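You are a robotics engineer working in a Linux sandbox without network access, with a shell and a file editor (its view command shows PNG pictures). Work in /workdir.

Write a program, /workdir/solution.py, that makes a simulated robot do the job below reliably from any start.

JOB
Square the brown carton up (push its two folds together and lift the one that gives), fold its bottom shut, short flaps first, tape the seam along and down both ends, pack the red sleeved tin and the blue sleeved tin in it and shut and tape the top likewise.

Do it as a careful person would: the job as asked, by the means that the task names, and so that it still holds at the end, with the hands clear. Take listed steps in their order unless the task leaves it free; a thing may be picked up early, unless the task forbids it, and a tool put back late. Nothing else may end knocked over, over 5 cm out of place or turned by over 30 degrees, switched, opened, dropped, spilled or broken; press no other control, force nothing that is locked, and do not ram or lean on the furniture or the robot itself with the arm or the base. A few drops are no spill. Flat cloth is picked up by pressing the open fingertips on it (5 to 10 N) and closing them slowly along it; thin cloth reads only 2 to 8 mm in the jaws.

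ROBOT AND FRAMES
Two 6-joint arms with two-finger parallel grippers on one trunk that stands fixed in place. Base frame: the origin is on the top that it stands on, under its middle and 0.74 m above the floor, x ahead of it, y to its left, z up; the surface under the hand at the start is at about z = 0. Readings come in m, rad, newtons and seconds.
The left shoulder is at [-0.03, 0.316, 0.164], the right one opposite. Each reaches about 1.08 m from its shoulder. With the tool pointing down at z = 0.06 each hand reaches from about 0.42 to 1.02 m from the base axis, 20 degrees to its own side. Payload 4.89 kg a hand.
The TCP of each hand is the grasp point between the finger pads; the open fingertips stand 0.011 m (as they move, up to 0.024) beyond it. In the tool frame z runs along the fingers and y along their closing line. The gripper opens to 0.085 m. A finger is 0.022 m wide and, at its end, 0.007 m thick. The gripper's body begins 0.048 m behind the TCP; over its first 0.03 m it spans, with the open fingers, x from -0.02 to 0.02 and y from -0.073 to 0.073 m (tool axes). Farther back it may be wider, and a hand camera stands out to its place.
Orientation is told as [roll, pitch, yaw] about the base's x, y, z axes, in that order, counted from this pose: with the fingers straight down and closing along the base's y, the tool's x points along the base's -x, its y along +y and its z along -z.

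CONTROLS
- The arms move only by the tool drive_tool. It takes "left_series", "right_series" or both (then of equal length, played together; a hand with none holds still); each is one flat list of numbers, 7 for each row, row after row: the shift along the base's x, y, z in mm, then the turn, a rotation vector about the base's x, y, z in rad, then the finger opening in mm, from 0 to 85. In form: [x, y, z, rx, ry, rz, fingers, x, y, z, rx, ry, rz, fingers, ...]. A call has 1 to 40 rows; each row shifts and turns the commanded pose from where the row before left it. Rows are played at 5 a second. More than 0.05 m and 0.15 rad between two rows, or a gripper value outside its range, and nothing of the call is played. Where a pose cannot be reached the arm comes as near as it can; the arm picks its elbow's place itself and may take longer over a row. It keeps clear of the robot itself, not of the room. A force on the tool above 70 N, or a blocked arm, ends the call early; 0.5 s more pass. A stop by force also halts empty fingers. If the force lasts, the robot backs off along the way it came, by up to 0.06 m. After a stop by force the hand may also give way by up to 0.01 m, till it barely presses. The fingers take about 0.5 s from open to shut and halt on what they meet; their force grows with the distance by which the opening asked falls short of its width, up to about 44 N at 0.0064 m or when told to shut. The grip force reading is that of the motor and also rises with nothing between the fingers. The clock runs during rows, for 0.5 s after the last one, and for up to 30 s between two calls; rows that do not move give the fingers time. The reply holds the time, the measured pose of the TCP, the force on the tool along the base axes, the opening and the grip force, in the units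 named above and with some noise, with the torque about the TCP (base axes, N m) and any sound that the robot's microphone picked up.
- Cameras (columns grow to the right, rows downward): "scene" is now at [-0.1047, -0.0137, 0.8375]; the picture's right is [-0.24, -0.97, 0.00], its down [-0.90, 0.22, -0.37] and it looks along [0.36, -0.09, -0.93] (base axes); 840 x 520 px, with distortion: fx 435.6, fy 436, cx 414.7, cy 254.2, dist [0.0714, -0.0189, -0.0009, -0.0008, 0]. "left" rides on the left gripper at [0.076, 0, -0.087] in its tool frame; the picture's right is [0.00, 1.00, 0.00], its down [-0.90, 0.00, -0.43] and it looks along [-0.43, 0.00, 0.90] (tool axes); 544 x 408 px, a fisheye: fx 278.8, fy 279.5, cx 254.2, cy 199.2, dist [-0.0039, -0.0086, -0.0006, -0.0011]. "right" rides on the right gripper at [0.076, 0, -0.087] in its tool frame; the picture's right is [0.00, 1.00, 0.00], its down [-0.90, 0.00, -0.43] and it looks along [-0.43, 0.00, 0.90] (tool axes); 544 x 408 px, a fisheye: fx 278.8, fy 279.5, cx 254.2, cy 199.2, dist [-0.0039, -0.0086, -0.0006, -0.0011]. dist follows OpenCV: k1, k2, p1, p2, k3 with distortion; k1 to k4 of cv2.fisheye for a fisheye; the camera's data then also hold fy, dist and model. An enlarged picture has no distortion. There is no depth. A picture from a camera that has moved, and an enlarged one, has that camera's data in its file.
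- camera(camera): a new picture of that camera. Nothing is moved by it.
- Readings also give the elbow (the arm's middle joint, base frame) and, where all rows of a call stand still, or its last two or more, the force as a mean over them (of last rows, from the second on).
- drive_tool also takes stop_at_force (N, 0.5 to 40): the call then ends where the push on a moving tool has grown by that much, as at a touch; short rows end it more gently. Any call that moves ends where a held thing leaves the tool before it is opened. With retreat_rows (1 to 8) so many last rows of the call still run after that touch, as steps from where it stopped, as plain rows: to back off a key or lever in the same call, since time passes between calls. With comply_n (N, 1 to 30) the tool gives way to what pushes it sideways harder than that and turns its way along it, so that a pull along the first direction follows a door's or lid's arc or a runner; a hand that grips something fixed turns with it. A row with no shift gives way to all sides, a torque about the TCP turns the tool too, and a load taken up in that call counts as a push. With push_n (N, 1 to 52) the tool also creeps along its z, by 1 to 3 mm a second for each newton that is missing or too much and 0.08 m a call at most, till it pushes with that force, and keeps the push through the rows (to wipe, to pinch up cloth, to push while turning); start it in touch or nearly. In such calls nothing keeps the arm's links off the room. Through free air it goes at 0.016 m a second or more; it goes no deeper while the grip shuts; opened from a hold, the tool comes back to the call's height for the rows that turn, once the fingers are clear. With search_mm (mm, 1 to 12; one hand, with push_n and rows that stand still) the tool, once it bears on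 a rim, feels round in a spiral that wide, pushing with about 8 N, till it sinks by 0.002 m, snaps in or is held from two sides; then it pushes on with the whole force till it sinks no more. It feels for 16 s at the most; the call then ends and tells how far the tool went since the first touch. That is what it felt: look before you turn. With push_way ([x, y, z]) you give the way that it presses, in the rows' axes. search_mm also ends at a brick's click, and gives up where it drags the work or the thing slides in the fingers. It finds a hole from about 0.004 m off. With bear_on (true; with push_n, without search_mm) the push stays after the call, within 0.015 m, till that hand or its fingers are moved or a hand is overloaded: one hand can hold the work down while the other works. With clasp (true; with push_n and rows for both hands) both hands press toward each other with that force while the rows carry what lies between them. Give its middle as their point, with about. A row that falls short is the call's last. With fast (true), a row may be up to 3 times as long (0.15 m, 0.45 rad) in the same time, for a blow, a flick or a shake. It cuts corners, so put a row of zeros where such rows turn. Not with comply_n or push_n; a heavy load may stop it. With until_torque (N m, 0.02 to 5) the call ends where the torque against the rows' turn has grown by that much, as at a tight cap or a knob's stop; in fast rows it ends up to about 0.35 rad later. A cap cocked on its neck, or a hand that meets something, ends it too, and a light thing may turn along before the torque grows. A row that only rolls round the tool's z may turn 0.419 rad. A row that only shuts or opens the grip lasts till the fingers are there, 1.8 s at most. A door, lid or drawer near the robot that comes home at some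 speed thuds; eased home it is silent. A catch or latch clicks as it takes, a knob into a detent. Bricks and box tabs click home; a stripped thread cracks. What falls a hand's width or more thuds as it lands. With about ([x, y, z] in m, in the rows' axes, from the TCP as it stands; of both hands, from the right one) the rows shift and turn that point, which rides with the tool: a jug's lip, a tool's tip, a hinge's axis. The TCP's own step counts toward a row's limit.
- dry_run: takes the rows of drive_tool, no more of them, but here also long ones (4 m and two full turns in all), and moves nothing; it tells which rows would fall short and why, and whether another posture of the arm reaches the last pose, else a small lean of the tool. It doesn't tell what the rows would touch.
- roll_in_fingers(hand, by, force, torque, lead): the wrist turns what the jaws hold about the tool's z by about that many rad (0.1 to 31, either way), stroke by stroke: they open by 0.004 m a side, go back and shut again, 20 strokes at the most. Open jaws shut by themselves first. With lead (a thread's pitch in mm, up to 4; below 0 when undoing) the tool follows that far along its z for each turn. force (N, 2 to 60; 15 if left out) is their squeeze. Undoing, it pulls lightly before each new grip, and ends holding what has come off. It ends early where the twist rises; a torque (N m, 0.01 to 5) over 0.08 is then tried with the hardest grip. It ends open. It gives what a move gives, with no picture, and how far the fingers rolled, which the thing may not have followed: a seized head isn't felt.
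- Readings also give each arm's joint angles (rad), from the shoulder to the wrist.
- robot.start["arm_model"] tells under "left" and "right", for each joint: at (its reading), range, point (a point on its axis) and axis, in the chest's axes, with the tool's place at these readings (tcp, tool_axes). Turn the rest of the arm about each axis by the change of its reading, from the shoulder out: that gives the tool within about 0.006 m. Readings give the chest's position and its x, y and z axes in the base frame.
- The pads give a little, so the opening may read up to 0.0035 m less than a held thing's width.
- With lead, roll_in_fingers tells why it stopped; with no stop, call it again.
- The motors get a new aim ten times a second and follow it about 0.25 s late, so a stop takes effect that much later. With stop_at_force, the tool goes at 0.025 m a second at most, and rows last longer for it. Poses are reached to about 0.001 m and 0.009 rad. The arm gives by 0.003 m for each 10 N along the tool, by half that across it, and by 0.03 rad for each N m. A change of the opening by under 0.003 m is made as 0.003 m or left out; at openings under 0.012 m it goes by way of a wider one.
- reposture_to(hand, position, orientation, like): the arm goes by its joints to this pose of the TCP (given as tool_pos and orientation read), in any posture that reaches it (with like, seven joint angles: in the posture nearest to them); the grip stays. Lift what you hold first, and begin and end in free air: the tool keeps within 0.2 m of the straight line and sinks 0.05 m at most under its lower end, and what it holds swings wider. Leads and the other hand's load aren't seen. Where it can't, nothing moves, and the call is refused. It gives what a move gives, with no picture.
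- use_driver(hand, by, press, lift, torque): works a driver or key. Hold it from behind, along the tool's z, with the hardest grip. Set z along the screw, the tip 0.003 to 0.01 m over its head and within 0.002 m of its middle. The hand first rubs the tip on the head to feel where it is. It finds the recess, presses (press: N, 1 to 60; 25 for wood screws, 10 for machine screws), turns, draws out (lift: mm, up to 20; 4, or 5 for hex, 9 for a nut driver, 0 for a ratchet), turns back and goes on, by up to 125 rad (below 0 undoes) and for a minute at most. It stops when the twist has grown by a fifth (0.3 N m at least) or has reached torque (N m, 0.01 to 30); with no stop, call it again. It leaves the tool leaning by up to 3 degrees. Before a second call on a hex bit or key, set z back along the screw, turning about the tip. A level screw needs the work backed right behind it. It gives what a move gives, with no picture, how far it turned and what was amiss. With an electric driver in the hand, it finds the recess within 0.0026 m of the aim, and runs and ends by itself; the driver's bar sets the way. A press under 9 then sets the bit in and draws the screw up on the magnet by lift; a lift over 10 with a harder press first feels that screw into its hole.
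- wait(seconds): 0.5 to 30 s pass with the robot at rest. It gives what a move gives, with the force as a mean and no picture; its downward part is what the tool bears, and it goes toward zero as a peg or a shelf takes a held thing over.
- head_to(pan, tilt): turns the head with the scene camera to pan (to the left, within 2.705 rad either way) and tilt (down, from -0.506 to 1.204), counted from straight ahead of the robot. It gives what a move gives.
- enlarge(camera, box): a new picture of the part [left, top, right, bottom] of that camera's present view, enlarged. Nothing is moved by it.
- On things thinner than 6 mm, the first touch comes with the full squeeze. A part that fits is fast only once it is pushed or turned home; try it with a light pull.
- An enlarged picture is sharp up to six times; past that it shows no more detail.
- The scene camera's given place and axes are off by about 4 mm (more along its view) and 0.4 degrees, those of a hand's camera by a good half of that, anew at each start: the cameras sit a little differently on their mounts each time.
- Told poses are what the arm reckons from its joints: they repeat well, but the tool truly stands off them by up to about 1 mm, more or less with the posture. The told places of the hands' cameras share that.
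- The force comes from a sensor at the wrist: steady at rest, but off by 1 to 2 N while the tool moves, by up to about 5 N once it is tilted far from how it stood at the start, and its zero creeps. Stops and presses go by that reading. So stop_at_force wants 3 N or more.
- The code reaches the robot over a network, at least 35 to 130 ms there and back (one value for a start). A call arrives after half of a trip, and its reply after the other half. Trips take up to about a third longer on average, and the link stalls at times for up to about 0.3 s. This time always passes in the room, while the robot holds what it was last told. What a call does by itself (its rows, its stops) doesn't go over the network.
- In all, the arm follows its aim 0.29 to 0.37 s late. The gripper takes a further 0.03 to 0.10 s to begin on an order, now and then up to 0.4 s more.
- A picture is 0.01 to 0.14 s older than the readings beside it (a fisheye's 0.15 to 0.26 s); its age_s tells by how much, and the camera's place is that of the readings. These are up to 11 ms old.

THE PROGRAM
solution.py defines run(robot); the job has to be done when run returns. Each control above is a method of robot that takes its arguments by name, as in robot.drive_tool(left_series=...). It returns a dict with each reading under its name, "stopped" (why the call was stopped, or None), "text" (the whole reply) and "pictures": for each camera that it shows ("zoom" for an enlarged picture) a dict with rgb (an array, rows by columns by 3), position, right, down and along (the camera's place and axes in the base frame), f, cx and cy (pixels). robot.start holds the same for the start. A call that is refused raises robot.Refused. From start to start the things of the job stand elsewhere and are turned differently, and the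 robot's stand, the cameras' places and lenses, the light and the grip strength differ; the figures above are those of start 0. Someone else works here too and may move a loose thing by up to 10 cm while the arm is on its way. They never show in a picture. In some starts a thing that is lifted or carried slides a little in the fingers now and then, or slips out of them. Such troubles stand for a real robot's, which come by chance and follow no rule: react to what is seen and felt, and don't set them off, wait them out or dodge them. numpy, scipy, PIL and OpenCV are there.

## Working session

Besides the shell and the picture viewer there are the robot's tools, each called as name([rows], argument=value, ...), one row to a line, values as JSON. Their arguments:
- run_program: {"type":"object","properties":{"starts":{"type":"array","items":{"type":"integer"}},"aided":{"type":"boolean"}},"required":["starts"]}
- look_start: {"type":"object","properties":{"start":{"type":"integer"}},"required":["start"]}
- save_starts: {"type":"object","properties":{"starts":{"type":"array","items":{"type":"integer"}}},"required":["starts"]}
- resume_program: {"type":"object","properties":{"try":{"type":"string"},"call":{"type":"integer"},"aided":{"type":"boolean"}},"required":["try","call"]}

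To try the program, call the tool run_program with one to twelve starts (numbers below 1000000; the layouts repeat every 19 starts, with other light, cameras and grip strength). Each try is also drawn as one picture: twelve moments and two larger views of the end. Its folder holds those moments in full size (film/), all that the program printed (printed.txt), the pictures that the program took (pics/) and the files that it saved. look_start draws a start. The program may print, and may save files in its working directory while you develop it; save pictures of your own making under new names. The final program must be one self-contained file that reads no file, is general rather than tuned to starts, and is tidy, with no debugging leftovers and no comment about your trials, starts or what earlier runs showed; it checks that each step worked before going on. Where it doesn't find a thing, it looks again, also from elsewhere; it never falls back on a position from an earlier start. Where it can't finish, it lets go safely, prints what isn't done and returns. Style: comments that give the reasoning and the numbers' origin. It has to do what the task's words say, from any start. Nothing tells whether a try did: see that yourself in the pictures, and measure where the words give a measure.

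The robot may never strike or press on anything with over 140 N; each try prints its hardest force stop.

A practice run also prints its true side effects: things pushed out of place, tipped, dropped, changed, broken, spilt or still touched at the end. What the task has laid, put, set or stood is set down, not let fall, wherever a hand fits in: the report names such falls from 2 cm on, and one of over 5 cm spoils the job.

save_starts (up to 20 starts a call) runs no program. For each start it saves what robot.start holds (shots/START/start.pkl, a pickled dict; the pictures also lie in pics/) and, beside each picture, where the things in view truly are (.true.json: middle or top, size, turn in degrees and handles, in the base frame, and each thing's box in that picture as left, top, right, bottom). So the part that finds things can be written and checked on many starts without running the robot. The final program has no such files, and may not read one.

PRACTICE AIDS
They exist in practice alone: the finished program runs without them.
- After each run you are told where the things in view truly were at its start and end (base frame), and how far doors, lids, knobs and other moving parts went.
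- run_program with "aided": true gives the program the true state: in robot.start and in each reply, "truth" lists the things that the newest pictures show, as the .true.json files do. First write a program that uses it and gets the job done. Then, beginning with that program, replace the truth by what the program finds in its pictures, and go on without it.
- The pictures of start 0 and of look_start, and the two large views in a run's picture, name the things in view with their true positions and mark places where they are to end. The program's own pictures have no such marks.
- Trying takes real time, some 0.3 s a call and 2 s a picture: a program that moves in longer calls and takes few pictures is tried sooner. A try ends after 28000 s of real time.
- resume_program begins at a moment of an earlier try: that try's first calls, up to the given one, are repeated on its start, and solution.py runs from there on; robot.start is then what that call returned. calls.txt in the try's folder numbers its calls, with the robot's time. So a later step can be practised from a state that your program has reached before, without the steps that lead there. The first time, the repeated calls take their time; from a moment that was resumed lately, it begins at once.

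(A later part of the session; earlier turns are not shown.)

```bash
cd /workdir; cat > /tmp/q7.py <<'EOF'
import sys; sys.path.insert(0,'/workdir/dev')
from see import *
ims=[]
for l,D in logged('088_start249'):
    if l['call'] in (103,110):
        p=picture_of(l,D); rgb=D['rgb'].copy()
        if l['call']==110:
            c=p.project(np.array([0.36,-0.47,0.2])).astype(int); rgb=cv2.resize(rgb[max(c[1]-90,0):c[1]+90,c[0]-120:c[0]+120],None,fx=3,fy=3,interpolation=cv2.INTER_CUBIC)
        ims.append(rgb); print(l['call'],[(t['name'][13:],t.get('centre'),t.get('yaw'),t.get('turned_to') or t.get('angle')) for t in l['truth'] if 'carton' in t['name']][:3])
sheet(ims,2,760)
j=job_at('088_start249',4,107); cell=j.cell; L,R=j.left,j.right
box=S.Box(S.on_table(0.370,-0.481,-116.0)@S.pose(0*S.Z,S.turn(S.X,180)),(),(0,0,0,0)); print(j.box.frame,j.box.top()); box=j.box.but(folded=(0,0,0,0))
g=box.ground(); print(mm(g),box.top(),S.FLAP,S.OUTER)
for a in (L,R): print(a.side,S.inverse(g)@a.tool)
j.set_box(box); print(why(cell,L,L.tool,0.0))
EOF
OMP_NUM_THREADS=1 python /tmp/q7.py; sed -n '/^    def tins_in/,$p' src/d_see.py; grep -n "tins_in" -B12 -A8 src/e_job.py | sed -n 1,70p
```

```text
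103 [('', [0.301, -0.448, 0.127], -116.0, None), ('inside', None, -116.0, None), ('front bottom flap', [0.301, -0.448, 0.215], None, None)]
110 [('', [0.299, -0.445, 0.126], -116.0, None), ('inside', None, -116.0, None), ('back bottom flap', [0.435, -0.514, 0.217], None, None)]
[[-0.223 -0.975  0.     0.345]
 [-0.975  0.223 -0.    -0.554]
 [ 0.    -0.    -1.     0.125]
 [ 0.     0.     0.     1.   ]] 0.17899999999999977
(345 -554 77.1) 0.17899999999999977 0.075 [0.104 0.079 0.054]
left [[ 0.033 -0.693 -0.72   0.107]
 [-0.968  0.157 -0.195  0.037]
 [ 0.248  0.704 -0.666  0.26 ]
 [ 0.     0.     0.     1.   ]]
right [[ 0.202  0.977  0.072  0.068]
 [ 0.917 -0.215  0.336 -0.053]
 [ 0.344 -0.002 -0.939  0.268]
 [ 0.     0.     0.     1.   ]]
{'own': 96, 'box': ('fingers', -4), 'arms': ('links', 'camera', 51, 46)}
    def tins_in(self, box, arm):
        """The tins whose sleeves show on the floor of the box, to a hand above it."""
        points = footprint(-INNER[0] + 0.01, INNER[0] - 0.01, INNER[1] - 0.01, 0.004)[:, :3] + Z * 2 * TIN[2]
        colours, seen = self.hand_picture(arm).sample(apply(box.ground(), points), 0.002)
        colours = colours[seen > 0.95] - np.median(colours[seen > 0.95], 0)
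        # A sleeve's top is a sixth of that area; a third of one will do.
        return {name for name, colour in zip(TINS, (RED, BLUE / 1.5)) if (colours @ colour > 0.5).sum() > len(points) / 18}

614-        return WIDTHS[name][0] < arm.width < WIDTHS[name][1]
615-
616-    def home(self, name):
617-        return self.homes.get(name, self.places[name])
618-
619-    def missing(self):
620-        return [name for name in BALLS if name not in self.places and name not in self.packed]
621-
622-    def look_around(self):
623-        """Take the arms out of the way and see where everything is now."""
624-        if set(self.missing()) & set(TINS) and self.box and self.box.upper_end == 1:
625-            self.cell.travel(self.plan.worker, self.plan.packing(self.box, 1).poses[0], OPEN)
626:            self.packed |= self.eyes.tins_in(self.box, self.plan.worker)
627-        picture = self.eyes.look()
628-        if self.box and "carton" in self.places:   # has it opened?
629-            box, score = find_box(picture, [self.box, *self.shapes], self.cell.clutter)
630-            if score > BOX_FOUND + 0.05 and box.angle > 15:
631-                self.forget("carton")
632-            self.set_box(None if "carton" in self.places else box)
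633-        lost = self.missing()
634-        for name in sorted(self.places, key=lambda name: name != "gun"):
```

View /workdir/v/a.png

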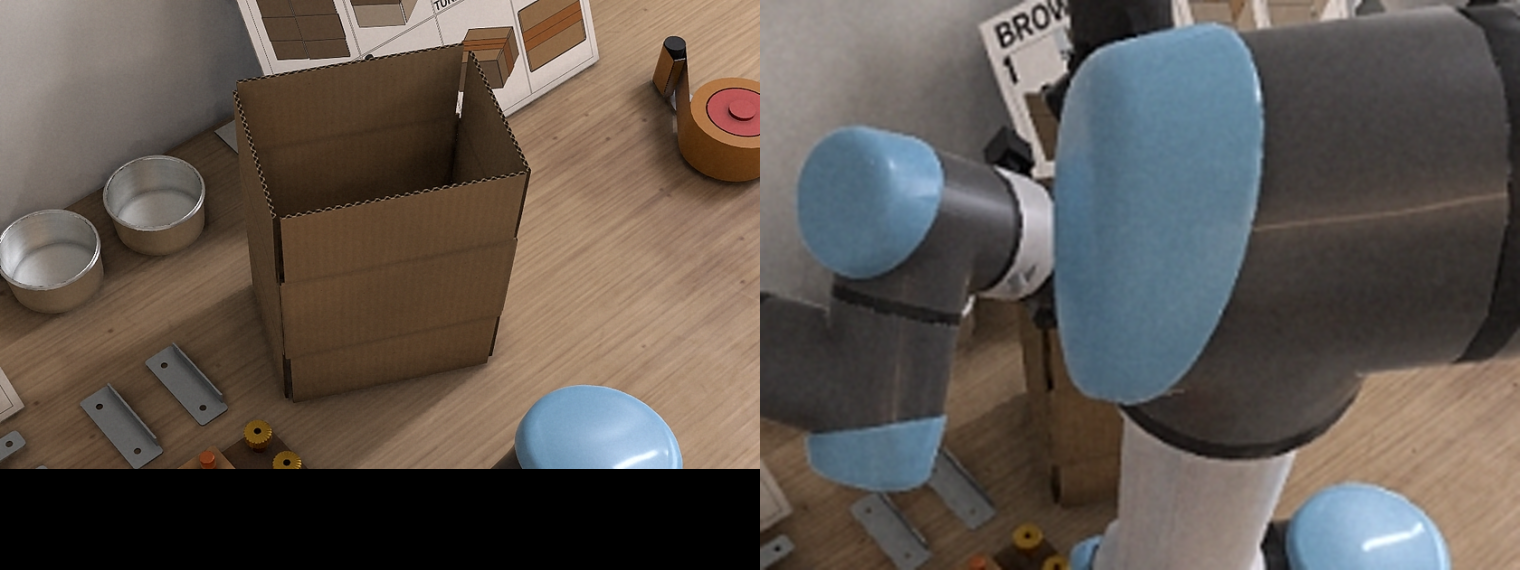

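```bash
cd /workdir; grep -n "^MAP_\|MAP_STEP *=" src/*.py | cut -c1-200; cat > /tmp/e097.py <<'EOF'
exec(open('/tmp/ed1.py').read())
sub('e_job.py','''                inside, out = (box.ground() @ touching(outward * far + Z * (box.top() + 0.05), rotation, SHUT, outward) for far in (0.05, 0.096))
''','''                inside, out = (box.ground() @ touching(outward * far + Z * (box.top() + 0.05), rotation, SHUT, outward)
                               for far in (0.05 if abs(aside) < 20 else 0.022, 0.096))   # leant far aside, a knuckle hangs as low as the flap's edge
''')
cut('d_see.py','def table_colour(colours, seen):','def find(picture, name, near=None):','''def table_colour(colours, seen):
    """The wood's colour: the median of all that is brownish within the arms' reach, or of all that is seen if that is nothing."""
    is_wood = (seen > 0.95) & (colours @ BLUE < -0.2)
    is_near_by = is_wood & (norm(MAP_POINTS - [0.3, -0.1, 0]) < 0.6)
    return np.median(colours[next(part for part in (is_near_by, is_wood, seen >= 0) if part.any())], 0)


def could_be_carton(picture, frames):
    """At which poses the flat carton would lie beside the robot's feet and cover one colour.

    Card varies by 0.2 or less, shadows included, and clutter by 0.4 or more.
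    """
    face = apply(frames, footprint(FIXED_FOLD + 0.02, GIVING_FOLD - 0.02, FLAT_HALF_WIDTH - 0.02, 0.04)[:, :3])
    colours, seen = picture.sample(face, 0.003)
    weights = (seen > 0.95) / ((seen > 0.95).sum(1, keepdims=True) + 1e-9)
    mean = (weights[..., None] * colours).sum(1, keepdims=True)
    is_free = np.min([norm(face - foot[:3, 3]) for foot, _ in MOUNTS], (0, 2)) > 0.04
    return is_free & ((weights * norm((colours - mean) @ CONTRAST.T)).sum(1) < 0.3)


''')
sub('d_see.py','is_plain if name','could_be_carton if name')
sub('d_see.py',"within the arms' reach, or of all that is seen if that is nothing.","between the arms, or else anywhere.")
EOF
python /tmp/e097.py; sed -i 's/is_plain/could_be_carton/g; s/ or sp>0.15//' /tmp/q6.py; sed -i 's/u-v<0.07/u-v<0.06/' /tmp/q6.py
cat > /tmp/q8.py <<'EOF'
import sys; sys.path.insert(0,'/workdir/dev')
from see import *
j=job_at('088_start249',4,103); cell=j.cell; L,R=j.left,j.right
for up in (-1,1):
  for x,y,a in ((0.368,-0.478,-115.3),(0.36,-0.47,-118),(0.375,-0.485,-112)):
    box=S.Box(S.on_table(x,y,a)@S.pose(0*S.Z,S.turn(S.X,180 if up<0 else 0)),() if up<0 else (-1,),(0,0,3,0)); j.set_box(box)
    try: pair=j.plan.spreading(j.box)
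    except S.Trouble as e: print(up,e); continue
    g=j.box.ground()
    for m in pair: t=S.inverse(g)@m.poses[1]; print(up,m.arm.side,t[:3,3],t[:3,2],{k:v for k,v in why(cell,m.arm,m.poses[1],0.0).items() if k=='box'})
EOF
OMP_NUM_THREADS=1 python /tmp/q8.py & OMP_NUM_THREADS=1 python /tmp/q6.py 0; wait; OMP_NUM_THREADS=1 python /tmp/q6.py 1; sed -n '/^19 /,/^3[5-9] /p' runs/088_start260/log.txt | grep "^  " | cut -c1-120 | head
```

```text
src/b_arm.py:158:MAP_LOW, MAP_STEP, MAP_SHAPE = np.array([-0.2, -1.2]), 0.005, (190, 380)   # the table map's corner, cell, x by y
src/d_see.py:293:MAP_POINTS = np.insert(MAP_LOW + MAP_STEP * np.moveaxis(np.indices(MAP_SHAPE), 0, -1), 2, 0, -1)
-1 left [0.019 0.02  0.248] [-0.664 -0.342 -0.664] {'box': ('links', -29)}
-1 right [ 0.    -0.052  0.255] [-0.     0.5   -0.866] {'box': ('fingers', -8)}
-1 left [0.019 0.02  0.248] [-0.664 -0.342 -0.664] {'box': ('links', -29)}
-1 right [-0.    -0.052  0.255] [ 0.     0.5   -0.866] {'box': ('fingers', -8)}
-1 left [0.019 0.02  0.248] [-0.664 -0.342 -0.664] {'box': ('links', -29)}
-1 right [ 0.    -0.048  0.255] [ 0.     0.342 -0.94 ] {'box': ('fingers', -9)}
1 left [0.019 0.02  0.177] [-0.664 -0.342 -0.664] {'box': ('links', -29)}
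1 right [ 0.    -0.052  0.184] [-0.     0.5   -0.866] {'box': ('fingers', -8)}
1 left [0.019 0.02  0.177] [-0.664 -0.342 -0.664] {'box': ('links', -29)}
1 right [-0.    -0.052  0.184] [ 0.     0.5   -0.866] {'box': ('fingers', -8)}
1 left [0.019 0.02  0.177] [-0.664 -0.342 -0.664] {'box': ('links', -29)}
1 right [ 0.    -0.048  0.184] [ 0.     0.342 -0.94 ] {'box': ('fingers', -9)}
073_start95 0 False 0.37 sp 0.10 second (144 -324 63.8) 0.37 sp 0.10 (188 -232 -116.0)
074_start133 0 False 0.38 sp 0.28 second (138 -323 64.2) 0.37 sp 0.11 (188 -232 -116.0)
075_start152 0 False 0.39 sp 0.26 second (142 -326 65.6) 0.37 sp 0.09 (188 -232 -116.0)
076_start155 3 True 0.50 sp 0.07 second (165 -170 68.8) 0.46 sp 0.09 (202 -74 -111.0)
073_start109 14 True 0.40 sp 0.11 second (-5 670 47.4) 0.38 sp 0.17 (166 -209 -86.0)
073_start98 3 True 0.52 sp 0.09 second (166 -170 68.9) 0.47 sp 0.10 (202 -74 -111.0)
076_start171 0 False 0.36 sp 0.09 second (140 -325 65.3) 0.36 sp 0.09 (188 -232 -116.0)
078_start190 0 False 0.38 sp 0.26 second (118 558 165.4) 0.37 sp 0.24 (188 -232 -116.0)
088_start247 0 False 0.44 sp 0.22 second (-51 199 -0.0) 0.44 sp 0.22 (188 -232 -116.0)
  !!TROUBLE ("a move was stopped (stopped in row 7 (left hand): the force on the tool changed by as much as was asked; t
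  find carton (282 -216 -112.9) 0.49 true (281 -217 -113.0)
  again carton (282 -216 -112.9) 0.49 was (282 -216 -113.1) true (281 -217 -113.0)
  find gun (191 -588 -9.6) 0.52 true -
  carton (277 -214 -111.9) true (281 -217 -113.0)
  find red tin (133 -55 93.3) 0.56 true (136 -55 -87.0)
  again red tin (133 -55 93.3) 0.56 was (178 19 97.7) true (136 -55 -87.0)
  rooms [29]
```

```bash
cd /workdir; cat > /tmp/e098.py <<'EOF'
exec(open('/tmp/ed1.py').read())
cut('d_see.py','def could_be_carton(picture, frames):','def find(picture, name, near=None):','''def is_plain(picture, frames):
    """At which poses the flat carton would cover one colour. Card varies by 0.2 or less, shadows included, and clutter by 0.4 or more."""
    face = footprint(FIXED_FOLD + 0.02, GIVING_FOLD - 0.02, FLAT_HALF_WIDTH - 0.02, 0.04)[:, :3]
    colours, seen = picture.sample(apply(frames, face), 0.003)
    weights = (seen > 0.95) / ((seen > 0.95).sum(1, keepdims=True) + 1e-9)
    mean = (weights[..., None] * colours).sum(1, keepdims=True)
    return (weights * norm((colours - mean) @ CONTRAST.T)).sum(1) < 0.3


''')
sub('d_see.py','could_be_carton if name','is_plain if name')
EOF
python /tmp/e098.py; for r in 073_start95 074_start133 075_start152 076_start171 078_start190 076_start166; do echo $r $(sed -n '/^STEP 0/,/^STEP 1/p' runs/$r/log.txt | grep "find carton" | awk '{print $3,$4,$5,$6}'); done
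cat > /tmp/q9.py <<'EOF'
import sys; sys.path.insert(0,'/workdir/dev')
from see import *
for r in sys.argv[1:]:
    n=0
    for l,D in logged(r):
        if l['cam']=='zoom': continue
        n+=1
        if n==1: continue
        if n>6: break
        p=picture_of(l,D); g,u=S.find(p,'carton'); print(r,l['call'],l['cam'],mm(g),'%.2f'%u)
EOF
OMP_NUM_THREADS=1 python /tmp/q9.py 088_start247 074_start133
```

```text
073_start95 (186 -231 -115.1) 0.46
074_start133 (185 -230 -115.9) 0.44 (268 480 127.5) 0.45 (185 -232 -114.7) 0.47
075_start152 (187 -232 -114.6) 0.47
076_start171 (186 -232 -114.9) 0.46 (186 -230 -115.0) 0.45 (186 -233 -114.9) 0.48
078_start190 (187 -232 -114.9) 0.47
076_start166 (163 -211 -84.4) 0.48
088_start247 6 scene (182 -230 -115.4) 0.45
088_start247 8 scene (183 -226 -115.7) 0.45
088_start247 11 left (6 306 168.4) 0.40
088_start247 22 left (185 -228 -114.7) 0.47
088_start247 33 scene (183 -231 -114.7) 0.45
074_start133 6 scene (185 -232 -114.7) 0.45
074_start133 8 scene (186 -231 -115.4) 0.44
074_start133 10 scene (185 -232 -114.7) 0.47
074_start133 13 left (-2 305 167.7) 0.41
074_start133 24 left (186 -232 -116.1) 0.49
```

```bash
cd /workdir; cp -r src /tmp/src_098; python dev/build.py dev; OMP_NUM_THREADS=1 python dev/kmock.py 1 | cut -c1-200
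```

```text
1  OK sim 821 cpu 38 n20   W[0.29,-0.0,45.0] S[0.3,0.14,-100.0,0.06] T[0.29,-0.0,45.0]+1 12s ['gunway20']  
```

run_program(starts=[287,285,286,288,293,294,295,296,297,300,301,302], aided=true)

```text
start 287: the program ran to its end; ended at 1023 s after 334 calls; force stops 0; side effects: none; picture: runs/089_start287/film.png
truly, at the start (base frame, m): red sleeved tin middle [0.213, -0.409, 0.021], turned -15.0 degrees; brown carton inside top [0.135, -0.673, 0.079], turned -44.0 degrees; blue sleeved tin middle [0.483, -0.457, 0.021], turned -83.0 degrees; leaflet middle [0.597, 0.05, 0.133], turned -90.0 degrees; flat strap middle [0.466, 0.05, 0.015], turned -90.0 degrees; flat strap middle [0.418, 0.05, 0.015], turned -90.0 degrees; red tape gun middle [0.268, -0.961, 0.029], turned 17.0 degrees; end handle middle [0.425, -0.218, 0.009], turned -90.0 degrees; tack pin middle [0.324, -0.205, 0.025], turned -90.0 degrees; brown carton back bottom flap middle [0.212, -0.809, 0.011], turned to 0.0 degrees (shut 90.0, open 0.0); tack pin middle [0.281, -0.205, 0.025], turned -90.0 degrees; tack pin middle [0.324, -0.25, 0.025], turned -90.0 degrees; brown carton back wall middle [0.274, -0.745, 0.011], turned to 178.0 degrees (shut 90.0, open 0.0); end handle middle [0.425, -0.293, 0.009], turned -90.0 degrees; tack pin middle [0.281, -0.25, 0.025], turned -90.0 degrees; round pie tin middle [0.62, -0.27, 0.023], turned -90.0 degrees
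truly, at the end (base frame, m): brown carton middle [0.406, -0.342, 0.104], turned -85.0 degrees; red sleeved tin middle [0.146, -0.92, 0.021], turned -45.0 degrees; brown carton inside top [0.457, -0.415, 0.103], turned -85.0 degrees; blue sleeved tin middle [0.111, -0.17, 0.021], turned 0.0 degrees; brown carton right top flap middle [0.328, -0.427, 0.205], turned to 0.0 degrees (shut 90.0, open 0.0)
truly, parts that move: brown carton back bottom flap turns from 90 (shut) to 0 (open) degrees: 0 at the start, 0 to 90.3 on the way, 90.1 at the end; brown carton back wall turns from 90 (shut) to 0 (open) degrees: 178 at the start, 45 to 178 on the way, 90.3 at the end; brown carton back top flap turns from 90 (shut) to 0 (open) degrees: 0 at the start, 0 to 2 on the way, 0.9 at the end; brown carton right top flap turns from 90 (shut) to 0 (open) degrees: -0 at the start, -0 to -0 on the way, 0 at the end; brown carton front top flap turns from 90 (shut) to 0 (open) degrees: 0 at the start, -0.8 to 2.1 on the way, 0.4 at the end; brown carton left top flap turns from 90 (shut) to 0 (open) degrees: 0 at the start, 0 to 1.3 on the way, 1.3 at the end; brown carton front bottom flap turns from 90 (shut) to 0 (open) degrees: 0 at the start, -2.9 to 90.3 on the way, 90.2 at the end; brown carton left bottom flap turns from 90 (shut) to 0 (open) degrees: 0 at the start, 0 to 117.6 on the way, 89.9 at the end
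Letting go and looking again: a move was stopped (stopped in row 3 (left hand): the arm was blocked (forearm on something outside); the commanded pose is now the measured one).
Letting go and looking again: a move was stopped (stopped in row 2 (left hand): the arm was blocked; the commanded pose is now the measured one).
Letting go and looking again: a move was stopped (stopped in row 2 (left hand): the arm was blocked (forearm on something outside); the commanded pose is now the measured one).
Letting go and looking again: a move was stopped (stopped in row 2 (left hand): the arm was blocked (forearm on something outside); the commanded pose is now the measured one).
Letting go and looking again: a move was stopped (stopped in row 2 (left hand): the arm was blocked; the commanded pose is now the measured one).
Letting go and looking again: a move was stopped (stopped in row 3 (left hand): the arm was blocked; the commanded pose is now the measured one).
GAVE UP in 7 turn the box over : it did not work in 6 tries [('accomplish', 2536)]
steps 5@126 6@155 7@237 real 1413

start 285: the program ran to its end; ended at 1290 s after 454 calls; force stops 0; side effects: none; picture: runs/089_start285/film.png
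truly, at the start (base frame, m): brown carton middle [0.188, -0.232, 0.002], turned -116.0 degrees; red sleeved tin middle [0.139, 0.017, 0.021], turned -73.0 degrees; brown carton inside top [0.148, -0.212, 0.079], turned -116.0 degrees; blue sleeved tin middle [0.326, 0.025, 0.021], turned -56.0 degrees; red tape gun middle [0.21, -0.597, 0.029], turned -13.0 degrees; round pie tin middle [0.565, 0.055, 0.023], turned -90.0 degrees; leaflet middle [0.551, -0.326, 0.133], turned -90.0 degrees; round pie tin middle [0.57, -0.65, 0.023], turned -90.0 degrees; brown carton left top flap middle [0.276, -0.247, 0.008], turned to 0.0 degrees (shut 90.0, open 0.0); brown carton back top flap middle [0.202, -0.405, 0.011], turned to 0.0 degrees (shut 90.0, open 0.0); end handle middle [0.375, 0.157, 0.009], turned -90.0 degrees; brown carton front top flap middle [0.268, -0.271, 0.002], turned to 0.0 degrees (shut 90.0, open 0.0); round pie tin middle [0.57, 0.18, 0.023], turned -90.0 degrees; thumb nut middle [0.274, 0.145, 0.018], turned -90.0 degrees; brown carton left wall middle [0.199, -0.209, 0.008], turned to 2.0 degrees (shut 90.0, open 0.0); thumb nut middle [0.231, 0.145, 0.018], turned -90.0 degrees
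truly, at the end (base frame, m): brown carton middle [0.248, 0.039, 0.052], turned 43.0 degrees
truly, parts that move: brown carton left top flap turns from 90 (shut) to 0 (open) degrees: 0 at the start, 0 to 115.5 on the way, 90 at the end; brown carton back top flap turns from 90 (shut) to 0 (open) degrees: 0 at the start, -3.6 to 90.3 on the way, 90.3 at the end; brown carton front top flap turns from 90 (shut) to 0 (open) degrees: 0 at the start, -5.7 to 90.3 on the way, 90.3 at the end; brown carton left wall turns from 90 (shut) to 0 (open) degrees: 2 at the start, 2 to 135 on the way, 89.9 at the end; brown carton left bottom flap turns from 90 (shut) to 0 (open) degrees: 0 at the start, 0 to 117.2 on the way, 89.7 at the end; brown carton front bottom flap turns from 90 (shut) to 0 (open) degrees: 0 at the start, 0 to 90.3 on the way, 90 at the end; brown carton back wall turns from 90 (shut) to 0 (open) degrees: 178 at the start, 45 to 178 on the way, 90.1 at the end; brown carton back bottom flap turns from 90 (shut) to 0 (open) degrees: 0 at the start, 0 to 90.3 on the way, 90 at the end
Letting go and looking again: the carton is not where it was.
done
steps 11@341 12@372 13@440 real 1688

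start 286: the program ran to its end; ended at 1026 s after 384 calls; force stops 0; side effects: none; picture: runs/089_start286/film.png
truly, at the start (base frame, m): brown carton middle [0.305, 0.1, 0.002], turned -83.0 degrees; red sleeved tin middle [0.218, 0.287, 0.021], turned -137.0 degrees; brown carton inside top [0.261, 0.094, 0.079], turned -83.0 degrees; blue sleeved tin middle [0.439, 0.297, 0.021], turned -126.0 degrees; leaflet middle [0.578, -0.007, 0.133], turned -95.0 degrees; brown carton front top flap middle [0.393, 0.111, 0.002], turned to 0.0 degrees (shut 90.0, open 0.0); brown carton left top flap middle [0.386, 0.135, 0.008], turned to 0.0 degrees (shut 90.0, open 0.0); brown carton back top flap middle [0.411, -0.038, 0.011], turned to 0.0 degrees (shut 90.0, open 0.0); brown carton left wall middle [0.302, 0.125, 0.008], turned to 2.0 degrees (shut 90.0, open 0.0); brown carton back wall middle [0.323, -0.049, 0.011], turned to 178.0 degrees (shut 90.0, open 0.0); flat strap middle [0.418, 0.75, 0.015], turned -90.0 degrees; brown carton left bottom flap middle [0.218, 0.114, 0.008], turned to 0.0 degrees (shut 90.0, open 0.0); brown carton front bottom flap middle [0.217, 0.089, 0.002], turned to 0.0 degrees (shut 90.0, open 0.0); brown carton back bottom flap middle [0.235, -0.06, 0.011], turned to 0.0 degrees (shut 90.0, open 0.0); round pie tin middle [0.615, 0.305, 0.023], turned -90.0 degrees; flat strap middle [0.466, 0.75, 0.015], turned -90.0 degrees
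truly, at the end (base frame, m): brown carton middle [0.238, 0.05, 0.052], turned 43.0 degrees
truly, parts that move: brown carton front top flap turns from 90 (shut) to 0 (open) degrees: 0 at the start, -1.1 to 90.3 on the way, 90.3 at the end; brown carton left top flap turns from 90 (shut) to 0 (open) degrees: 0 at the start, 0 to 114.8 on the way, 90 at the end; brown carton back top flap turns from 90 (shut) to 0 (open) degrees: 0 at the start, 0 to 90.3 on the way, 90.3 at the end; brown carton left wall turns from 90 (shut) to 0 (open) degrees: 2 at the start, 2 to 135 on the way, 89.7 at the end; brown carton back wall turns from 90 (shut) to 0 (open) degrees: 178 at the start, 45 to 178 on the way, 90.3 at the end; brown carton left bottom flap turns from 90 (shut) to 0 (open) degrees: 0 at the start, 0 to 116.8 on the way, 89.7 at the end; brown carton front bottom flap turns from 90 (shut) to 0 (open) degrees: 0 at the start, -0.1 to 90.3 on the way, 90 at the end; brown carton back bottom flap turns from 90 (shut) to 0 (open) degrees: 0 at the start, 0 to 90.3 on the way, 90 at the end
done
steps 11@269 12@301 13@371 real 1488

start 288: the program ran to its end; ended at 1253 s after 468 calls; force stops 0; side effects: none; picture: runs/089_start288/film.png
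truly, at the start (base frame, m): brown carton middle [0.202, -0.074, 0.002], turned -111.0 degrees; red sleeved tin middle [0.172, 0.115, 0.021], turned 73.0 degrees; brown carton inside top [0.16, -0.058, 0.079], turned -111.0 degrees; blue sleeved tin middle [0.394, 0.057, 0.021], turned -152.0 degrees; leaflet middle [0.596, -0.189, 0.133], turned -88.0 degrees; round pie tin middle [0.615, 0.155, 0.023], turned -90.0 degrees; round pie tin middle [0.62, 0.28, 0.023], turned -90.0 degrees; end handle middle [0.425, 0.257, 0.009], turned -90.0 degrees; end handle middle [0.425, 0.332, 0.009], turned -90.0 degrees; round pie tin middle [0.62, -0.55, 0.023], turned -90.0 degrees; thumb nut middle [0.324, 0.245, 0.018], turned -90.0 degrees; tack pin middle [0.324, 0.3, 0.025], turned -90.0 degrees; red tape gun middle [0.3, -0.508, 0.029], turned -11.0 degrees; tack pin middle [0.324, 0.345, 0.025], turned -90.0 degrees; thumb nut middle [0.281, 0.245, 0.018], turned -90.0 degrees; tack pin middle [0.281, 0.3, 0.025], turned -90.0 degrees
truly, at the end (base frame, m): brown carton middle [0.241, 0.052, 0.052], turned 43.0 degrees
truly, parts that move: brown carton left top flap turns from 90 (shut) to 0 (open) degrees: 0 at the start, 0 to 115.8 on the way, 90 at the end; brown carton front top flap turns from 90 (shut) to 0 (open) degrees: 0 at the start, 0 to 90.3 on the way, 90.3 at the end; brown carton left wall turns from 90 (shut) to 0 (open) degrees: 2 at the start, 2 to 135 on the way, 89.1 at the end; brown carton left bottom flap turns from 90 (shut) to 0 (open) degrees: 0 at the start, 0 to 117.1 on the way, 89.7 at the end; brown carton front bottom flap turns from 90 (shut) to 0 (open) degrees: 0 at the start, 0 to 90.3 on the way, 90 at the end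; brown carton back wall turns from 90 (shut) to 0 (open) degrees: 178 at the start, 45 to 178 on the way, 90.9 at the end; brown carton back top flap turns from 90 (shut) to 0 (open) degrees: 0 at the start, 0 to 90.3 on the way, 90.2 at the end; brown carton back bottom flap turns from 90 (shut) to 0 (open) degrees: 0 at the start, 0 to 90.3 on the way, 90 at the end
Letting go and looking again: the left hand found nothing to press on.
done
steps 11@296 12@329 13@454 real 1840

start 293: the program ran to its end; ended at 1171 s after 422 calls; force stops 0; side effects: none; picture: runs/089_start293/film.png
truly, at the start (base frame, m): brown carton middle [0.235, -0.269, 0.002], turned -87.0 degrees; red sleeved tin middle [0.125, -0.041, 0.021], turned -175.0 degrees; blue sleeved tin middle [0.311, -0.031, 0.021], turned 39.0 degrees; leaflet middle [0.579, -0.368, 0.133], turned -88.0 degrees; round pie tin middle [0.615, 0.005, 0.023], turned -90.0 degrees; round pie tin middle [0.62, -0.7, 0.023], turned -90.0 degrees; brown carton right top flap middle [0.329, -0.439, 0.004], turned to -0.0 degrees (shut 90.0, open 0.0); brown carton back top flap middle [0.331, -0.414, 0.011], turned to 0.0 degrees (shut 90.0, open 0.0); round pie tin middle [0.62, 0.13, 0.023], turned -90.0 degrees; red tape gun middle [0.234, -0.621, 0.029], turned 30.0 degrees; end handle middle [0.425, 0.107, 0.009], turned -90.0 degrees; brown carton left top flap middle [0.319, -0.239, 0.008], turned to 0.0 degrees (shut 90.0, open 0.0); brown carton right wall middle [0.244, -0.444, 0.004], turned to 2.0 degrees (shut 90.0, open 0.0); brown carton back wall middle [0.242, -0.418, 0.011], turned to 178.0 degrees (shut 90.0, open 0.0); brown carton front top flap middle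 [0.324, -0.264, 0.002], turned to 0.0 degrees (shut 90.0, open 0.0); thumb nut middle [0.324, 0.095, 0.018], turned -90.0 degrees
truly, at the end (base frame, m): brown carton middle [0.283, -0.016, 0.052], turned 43.0 degrees; brown carton inside top [0.335, -0.073, 0.008], turned 43.0 degrees
truly, parts that move: brown carton right top flap turns from 90 (shut) to 0 (open) degrees: -0 at the start, -0 to 114.8 on the way, 90 at the end; brown carton back top flap turns from 90 (shut) to 0 (open) degrees: 0 at the start, -5.3 to 90.3 on the way, 90.3 at the end; brown carton left top flap turns from 90 (shut) to 0 (open) degrees: 0 at the start, 0 to 115 on the way, 90 at the end; brown carton right wall turns from 90 (shut) to 0 (open) degrees: 2 at the start, 2 to 135 on the way, 89.6 at the end; brown carton back wall turns from 90 (shut) to 0 (open) degrees: 178 at the start, 45 to 178 on the way, 90.4 at the end; brown carton front top flap turns from 90 (shut) to 0 (open) degrees: 0 at the start, -5.5 to 90.3 on the way, 90.3 at the end; brown carton left wall turns from 90 (shut) to 0 (open) degrees: 2 at the start, 2 to 135 on the way, 89.6 at the end; brown carton left bottom flap turns from 90 (shut) to 0 (open) degrees: 0 at the start, 0 to 116.2 on the way, 89.7 at the end
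done
steps 11@307 12@339 13@408 real 1701

start 294: the program ran to its end; ended at 1107 s after 408 calls; force stops 0; side effects: none; picture: runs/089_start294/film.png
truly, at the start (base frame, m): brown carton middle [0.322, -0.069, 0.002], turned -99.0 degrees; red sleeved tin middle [0.17, 0.149, 0.021], turned -48.0 degrees; brown carton inside top [0.278, -0.062, 0.079], turned -99.0 degrees; blue sleeved tin middle [0.371, 0.124, 0.021], turned -124.0 degrees; round pie tin middle [0.615, 0.205, 0.023], turned -90.0 degrees; round pie tin middle [0.62, 0.33, 0.023], turned -90.0 degrees; leaflet middle [0.587, -0.079, 0.133], turned -91.0 degrees; end handle middle [0.425, 0.307, 0.009], turned -90.0 degrees; end handle middle [0.425, 0.382, 0.009], turned -90.0 degrees; thumb nut middle [0.324, 0.295, 0.018], turned -90.0 degrees; tack pin middle [0.324, 0.35, 0.025], turned -90.0 degrees; tack pin middle [0.324, 0.395, 0.025], turned -90.0 degrees; thumb nut middle [0.281, 0.295, 0.018], turned -90.0 degrees; tack pin middle [0.281, 0.35, 0.025], turned -90.0 degrees; brown carton back top flap middle [0.387, -0.231, 0.011], turned to 0.0 degrees (shut 90.0, open 0.0); brown carton front top flap middle [0.41, -0.082, 0.002], turned to 0.0 degrees (shut 90.0, open 0.0)
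truly, at the end (base frame, m): brown carton middle [0.24, 0.051, 0.052], turned 42.0 degrees
truly, parts that move: brown carton back top flap turns from 90 (shut) to 0 (open) degrees: 0 at the start, 0 to 90.3 on the way, 90.3 at the end; brown carton front top flap turns from 90 (shut) to 0 (open) degrees: 0 at the start, 0 to 90.3 on the way, 90.3 at the end; brown carton left wall turns from 90 (shut) to 0 (open) degrees: 2 at the start, 2 to 135 on the way, 89.9 at the end; brown carton left top flap turns from 90 (shut) to 0 (open) degrees: 0 at the start, 0 to 115.4 on the way, 90 at the end; brown carton left bottom flap turns from 90 (shut) to 0 (open) degrees: 0 at the start, 0 to 116.8 on the way, 89.7 at the end; brown carton front bottom flap turns from 90 (shut) to 0 (open) degrees: 0 at the start, 0 to 90.3 on the way, 90 at the end; brown carton back wall turns from 90 (shut) to 0 (open) degrees: 178 at the start, 45 to 178 on the way, 90.1 at the end; brown carton back bottom flap turns from 90 (shut) to 0 (open) degrees: 0 at the start, 0 to 90.3 on the way, 90 at the end
done
steps 11@296 12@329 13@394 real 1628

start 295: the program ran to its end; ended at 1158 s after 415 calls; force stops 0; side effects: none; picture: runs/089_start295/film.png
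truly, at the start (base frame, m): brown carton middle [0.331, 0.018, 0.002], turned -94.0 degrees; red sleeved tin middle [0.183, 0.247, 0.021], turned 105.0 degrees; brown carton inside top [0.286, 0.021, 0.079], turned -94.0 degrees; blue sleeved tin middle [0.397, 0.302, 0.021], turned -60.0 degrees; leaflet middle [0.584, -0.051, 0.133], turned -88.0 degrees; brown carton left top flap middle [0.417, 0.038, 0.008], turned to 0.0 degrees (shut 90.0, open 0.0); brown carton front top flap middle [0.419, 0.012, 0.002], turned to 0.0 degrees (shut 90.0, open 0.0); round pie tin middle [0.62, 0.43, 0.023], turned -90.0 degrees; leaflet middle [0.597, 0.75, 0.133], turned -90.0 degrees; end handle middle [0.425, 0.482, 0.009], turned -90.0 degrees; brown carton left wall middle [0.332, 0.043, 0.008], turned to 2.0 degrees (shut 90.0, open 0.0); end handle middle [0.425, 0.407, 0.009], turned -90.0 degrees; brown carton back top flap middle [0.41, -0.137, 0.011], turned to 0.0 degrees (shut 90.0, open 0.0); tack pin middle [0.324, 0.495, 0.025], turned -90.0 degrees; tack pin middle [0.324, 0.45, 0.025], turned -90.0 degrees; flat strap middle [0.466, 0.75, 0.015], turned -90.0 degrees
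truly, at the end (base frame, m): brown carton middle [0.236, 0.052, 0.052], turned 45.0 degrees
truly, parts that move: brown carton left top flap turns from 90 (shut) to 0 (open) degrees: 0 at the start, 0 to 114.9 on the way, 90 at the end; brown carton front top flap turns from 90 (shut) to 0 (open) degrees: 0 at the start, -0.4 to 90.3 on the way, 90.3 at the end; brown carton left wall turns from 90 (shut) to 0 (open) degrees: 2 at the start, 2 to 134.7 on the way, 89.2 at the end; brown carton back top flap turns from 90 (shut) to 0 (open) degrees: 0 at the start, -0.2 to 90.3 on the way, 90 at the end; brown carton left bottom flap turns from 90 (shut) to 0 (open) degrees: 0 at the start, 0 to 119.6 on the way, 89.7 at the end; brown carton front bottom flap turns from 90 (shut) to 0 (open) degrees: 0 at the start, 0 to 90.3 on the way, 90 at the end; brown carton back bottom flap turns from 90 (shut) to 0 (open) degrees: 0 at the start, 0 to 90.3 on the way, 90 at the end; brown carton back wall turns from 90 (shut) to 0 (open) degrees: 178 at the start, 45.3 to 178 on the way, 90.8 at the end
Letting go and looking again: the carton is not where it was.
done
steps 11@283 12@327 13@401 real 1594

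start 296: the program ran to its end; ended at 1103 s after 418 calls; force stops 0; side effects: none; picture: runs/089_start296/film.png
truly, at the start (base frame, m): brown carton middle [0.248, -0.287, 0.002], turned -74.0 degrees; red sleeved tin middle [0.227, -0.093, 0.021], turned 29.0 degrees; brown carton inside top [0.205, -0.299, 0.079], turned -74.0 degrees; blue sleeved tin middle [0.403, -0.094, 0.021], turned 72.0 degrees; leaflet middle [0.59, -0.362, 0.133], turned -90.0 degrees; round pie tin middle [0.615, 0.005, 0.023], turned -90.0 degrees; end handle middle [0.425, 0.107, 0.009], turned -90.0 degrees; thumb nut middle [0.324, 0.095, 0.018], turned -90.0 degrees; brown carton back top flap middle [0.374, -0.407, 0.011], turned to 0.0 degrees (shut 90.0, open 0.0); round pie tin middle [0.62, -0.7, 0.023], turned -90.0 degrees; thumb nut middle [0.281, 0.095, 0.018], turned -90.0 degrees; tack pin middle [0.324, 0.15, 0.025], turned -90.0 degrees; round pie tin middle [0.62, 0.13, 0.023], turned -90.0 degrees; brown carton left top flap middle [0.323, -0.24, 0.008], turned to 0.0 degrees (shut 90.0, open 0.0); brown carton right wall middle [0.295, -0.455, 0.004], turned to 2.0 degrees (shut 90.0, open 0.0); end handle middle [0.425, 0.182, 0.009], turned -90.0 degrees
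truly, at the end (base frame, m): brown carton middle [0.28, -0.02, 0.052], turned 43.0 degrees; brown carton inside top [0.332, -0.076, 0.008], turned 43.0 degrees
truly, parts that move: brown carton back top flap turns from 90 (shut) to 0 (open) degrees: 0 at the start, 0 to 90.3 on the way, 90.3 at the end; brown carton left top flap turns from 90 (shut) to 0 (open) degrees: 0 at the start, 0 to 116.1 on the way, 90 at the end; brown carton right wall turns from 90 (shut) to 0 (open) degrees: 2 at the start, 2 to 135 on the way, 88.8 at the end; brown carton front top flap turns from 90 (shut) to 0 (open) degrees: 0 at the start, -0.8 to 90.3 on the way, 90.3 at the end; brown carton left wall turns from 90 (shut) to 0 (open) degrees: 2 at the start, 2 to 135 on the way, 88.8 at the end; brown carton left bottom flap turns from 90 (shut) to 0 (open) degrees: 0 at the start, 0 to 117.3 on the way, 89.7 at the end; brown carton front bottom flap turns from 90 (shut) to 0 (open) degrees: 0 at the start, -2.6 to 90.3 on the way, 90 at the end; brown carton back wall turns from 90 (shut) to 0 (open) degrees: 178 at the start, 45 to 178 on the way, 91.2 at the end
done
steps 11@301 12@333 13@404 real 1581

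start 297: the program ran to its end; ended at 1075 s after 397 calls; force stops 0; side effects: none; picture: runs/089_start297/film.png
truly, at the start (base frame, m): brown carton middle [0.245, -0.103, 0.002], turned -81.0 degrees; red sleeved tin middle [0.197, 0.086, 0.021], turned -26.0 degrees; brown carton inside top [0.201, -0.11, 0.079], turned -81.0 degrees; blue sleeved tin middle [0.449, 0.073, 0.021], turned 61.0 degrees; leaflet middle [0.577, -0.241, 0.133], turned -88.0 degrees; brown carton back top flap middle [0.355, -0.238, 0.011], turned to 0.0 degrees (shut 90.0, open 0.0); round pie tin middle [0.62, 0.23, 0.023], turned -90.0 degrees; round pie tin middle [0.615, 0.105, 0.023], turned -90.0 degrees; brown carton front top flap middle [0.333, -0.09, 0.002], turned to 0.0 degrees (shut 90.0, open 0.0); end handle middle [0.425, 0.207, 0.009], turned -90.0 degrees; brown carton back wall middle [0.267, -0.252, 0.011], turned to 178.0 degrees (shut 90.0, open 0.0); brown carton left top flap middle [0.325, -0.066, 0.008], turned to 0.0 degrees (shut 90.0, open 0.0); end handle middle [0.425, 0.282, 0.009], turned -90.0 degrees; tack pin middle [0.324, 0.25, 0.025], turned -90.0 degrees; thumb nut middle [0.324, 0.195, 0.018], turned -90.0 degrees; tack pin middle [0.324, 0.295, 0.025], turned -90.0 degrees
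truly, at the end (base frame, m): brown carton middle [0.244, 0.052, 0.052], turned 41.0 degrees
truly, parts that move: brown carton back top flap turns from 90 (shut) to 0 (open) degrees: 0 at the start, 0 to 90.3 on the way, 90.3 at the end; brown carton front top flap turns from 90 (shut) to 0 (open) degrees: 0 at the start, 0 to 90.3 on the way, 90.3 at the end; brown carton back wall turns from 90 (shut) to 0 (open) degrees: 178 at the start, 45 to 178 on the way, 90.5 at the end; brown carton left top flap turns from 90 (shut) to 0 (open) degrees: 0 at the start, 0 to 115.4 on the way, 90 at the end; brown carton left wall turns from 90 (shut) to 0 (open) degrees: 2 at the start, 2 to 135 on the way, 89.5 at the end; brown carton left bottom flap turns from 90 (shut) to 0 (open) degrees: 0 at the start, 0 to 116.9 on the way, 89.7 at the end; brown carton front bottom flap turns from 90 (shut) to 0 (open) degrees: 0 at the start, 0 to 90.3 on the way, 90 at the end; brown carton back bottom flap turns from 90 (shut) to 0 (open) degrees: 0 at the start, 0 to 90.3 on the way, 90 at the end
done
steps 11@284 12@315 13@383 real 1498

start 300: the program ran to its end; ended at 1230 s after 459 calls; force stops 0; side effects: none; picture: runs/089_start300/film.png
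truly, at the start (base frame, m): brown carton middle [0.206, -0.139, 0.002], turned -101.0 degrees; red sleeved tin middle [0.305, 0.08, 0.021], turned 13.0 degrees; brown carton inside top [0.162, -0.131, 0.079], turned -101.0 degrees; blue sleeved tin middle [0.449, 0.093, 0.021], turned -72.0 degrees; leaflet middle [0.585, -0.184, 0.133], turned -91.0 degrees; round pie tin middle [0.615, 0.105, 0.023], turned -90.0 degrees; round pie tin middle [0.62, 0.23, 0.023], turned -90.0 degrees; end handle middle [0.425, 0.207, 0.009], turned -90.0 degrees; end handle middle [0.425, 0.282, 0.009], turned -90.0 degrees; round pie tin middle [0.62, -0.6, 0.023], turned -90.0 degrees; thumb nut middle [0.324, 0.195, 0.018], turned -90.0 degrees; tack pin middle [0.324, 0.25, 0.025], turned -90.0 degrees; brown carton back top flap middle [0.264, -0.303, 0.011], turned to 0.0 degrees (shut 90.0, open 0.0); tack pin middle [0.324, 0.295, 0.025], turned -90.0 degrees; thumb nut middle [0.281, 0.195, 0.018], turned -90.0 degrees; brown carton right top flap middle [0.256, -0.327, 0.004], turned to -0.0 degrees (shut 90.0, open 0.0)
truly, at the end (base frame, m): brown carton middle [0.233, 0.041, 0.052], turned 38.0 degrees
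truly, parts that move: brown carton back top flap turns from 90 (shut) to 0 (open) degrees: 0 at the start, -0.2 to 90.3 on the way, 90.3 at the end; brown carton right top flap turns from 90 (shut) to 0 (open) degrees: -0 at the start, -0 to 115.7 on the way, 90 at the end; brown carton left top flap turns from 90 (shut) to 0 (open) degrees: 0 at the start, 0 to 114.3 on the way, 90 at the end; brown carton left bottom flap turns from 90 (shut) to 0 (open) degrees: 0 at the start, 0 to 116.7 on the way, 89.7 at the end; brown carton left wall turns from 90 (shut) to 0 (open) degrees: 2 at the start, 2 to 135 on the way, 89.8 at the end; brown carton front top flap turns from 90 (shut) to 0 (open) degrees: 0 at the start, -0.9 to 90.3 on the way, 90.3 at the end; brown carton front bottom flap turns from 90 (shut) to 0 (open) degrees: 0 at the start, 0 to 90.3 on the way, 90 at the end; brown carton back wall turns from 90 (shut) to 0 (open) degrees: 178 at the start, 45 to 178 on the way, 90.2 at the end
Letting go and looking again: the carton is not where it was.
Letting go and looking again: the blue tin is not where it was.
done
steps 11@339 12@373 13@445 real 1679

start 301: the program ran to its end; ended at 1081 s after 405 calls; force stops 0; side effects: none; picture: runs/089_start301/film.png
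truly, at the start (base frame, m): brown carton middle [0.25, -0.112, 0.002], turned -103.0 degrees; red sleeved tin middle [0.162, 0.115, 0.021], turned -26.0 degrees; brown carton inside top [0.207, -0.102, 0.079], turned -103.0 degrees; blue sleeved tin middle [0.388, 0.12, 0.021], turned 171.0 degrees; leaflet middle [0.593, -0.146, 0.133], turned -92.0 degrees; round pie tin middle [0.615, 0.155, 0.023], turned -90.0 degrees; brown carton back top flap middle [0.304, -0.278, 0.011], turned to 0.0 degrees (shut 90.0, open 0.0); round pie tin middle [0.62, 0.28, 0.023], turned -90.0 degrees; end handle middle [0.425, 0.257, 0.009], turned -90.0 degrees; red tape gun middle [0.29, -0.49, 0.029], turned 28.0 degrees; brown carton front top flap middle [0.337, -0.131, 0.002], turned to 0.0 degrees (shut 90.0, open 0.0); end handle middle [0.425, 0.332, 0.009], turned -90.0 degrees; brown carton left top flap middle [0.339, -0.106, 0.008], turned to 0.0 degrees (shut 90.0, open 0.0); thumb nut middle [0.324, 0.245, 0.018], turned -90.0 degrees; tack pin middle [0.324, 0.3, 0.025], turned -90.0 degrees; brown carton back wall middle [0.217, -0.258, 0.011], turned to 178.0 degrees (shut 90.0, open 0.0)
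truly, at the end (base frame, m): brown carton middle [0.244, 0.05, 0.052], turned 43.0 degrees
truly, parts that move: brown carton back top flap turns from 90 (shut) to 0 (open) degrees: 0 at the start, 0 to 90.3 on the way, 90.3 at the end; brown carton front top flap turns from 90 (shut) to 0 (open) degrees: 0 at the start, -0.2 to 90.3 on the way, 90.3 at the end; brown carton left top flap turns from 90 (shut) to 0 (open) degrees: 0 at the start, 0 to 114.6 on the way, 90 at the end; brown carton back wall turns from 90 (shut) to 0 (open) degrees: 178 at the start, 45 to 178 on the way, 90.8 at the end; brown carton left bottom flap turns from 90 (shut) to 0 (open) degrees: 0 at the start, 0 to 117.1 on the way, 89.7 at the end; brown carton front bottom flap turns from 90 (shut) to 0 (open) degrees: 0 at the start, 0 to 90.3 on the way, 90 at the end; brown carton left wall turns from 90 (shut) to 0 (open) degrees: 2 at the start, 2 to 135 on the way, 89.2 at the end; brown carton back bottom flap turns from 90 (shut) to 0 (open) degrees: 0 at the start, 0 to 90.3 on the way, 90 at the end
Letting go and looking again: a move was stopped (stopped in row 4 (left hand): the held thing left the tool; the commanded pose is now the measured one).
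done
steps 11@291 12@323 13@391 real 1513

start 302: the program ran to its end; ended at 1084 s after 398 calls; force stops 0; side effects: none; picture: runs/089_start302/film.png
truly, at the start (base frame, m): brown carton middle [0.158, -0.09, 0.002], turned -81.0 degrees; red sleeved tin middle [0.177, 0.09, 0.021], turned 108.0 degrees; brown carton inside top [0.114, -0.097, 0.079], turned -81.0 degrees; blue sleeved tin middle [0.417, 0.069, 0.021], turned -179.0 degrees; leaflet middle [0.574, -0.271, 0.133], turned -86.0 degrees; round pie tin middle [0.62, 0.23, 0.023], turned -90.0 degrees; round pie tin middle [0.615, 0.105, 0.023], turned -90.0 degrees; end handle middle [0.425, 0.207, 0.009], turned -90.0 degrees; end handle middle [0.425, 0.282, 0.009], turned -90.0 degrees; tack pin middle [0.324, 0.25, 0.025], turned -90.0 degrees; thumb nut middle [0.324, 0.195, 0.018], turned -90.0 degrees; tack pin middle [0.324, 0.295, 0.025], turned -90.0 degrees; brown carton back top flap middle [0.268, -0.225, 0.011], turned to 0.0 degrees (shut 90.0, open 0.0); brown carton right top flap middle [0.268, -0.25, 0.004], turned to -0.0 degrees (shut 90.0, open 0.0); tack pin middle [0.281, 0.25, 0.025], turned -90.0 degrees; thumb nut middle [0.281, 0.195, 0.018], turned -90.0 degrees
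truly, at the end (base frame, m): brown carton middle [0.245, 0.049, 0.052], turned 40.0 degrees
truly, parts that move: brown carton back top flap turns from 90 (shut) to 0 (open) degrees: 0 at the start, 0 to 90.3 on the way, 90.3 at the end; brown carton right top flap turns from 90 (shut) to 0 (open) degrees: -0 at the start, -0 to 114.9 on the way, 90 at the end; brown carton left top flap turns from 90 (shut) to 0 (open) degrees: 0 at the start, 0 to 114.6 on the way, 90 at the end; brown carton front top flap turns from 90 (shut) to 0 (open) degrees: 0 at the start, 0 to 90.3 on the way, 90.3 at the end; brown carton left wall turns from 90 (shut) to 0 (open) degrees: 2 at the start, 2 to 135 on the way, 88.8 at the end; brown carton left bottom flap turns from 90 (shut) to 0 (open) degrees: 0 at the start, 0 to 117.1 on the way, 89.7 at the end; brown carton front bottom flap turns from 90 (shut) to 0 (open) degrees: 0 at the start, -2.6 to 90.3 on the way, 90 at the end; brown carton back wall turns from 90 (shut) to 0 (open) degrees: 178 at the start, 45 to 178 on the way, 91.2 at the end
done
steps 11@285 12@318 13@384 real 1604
```

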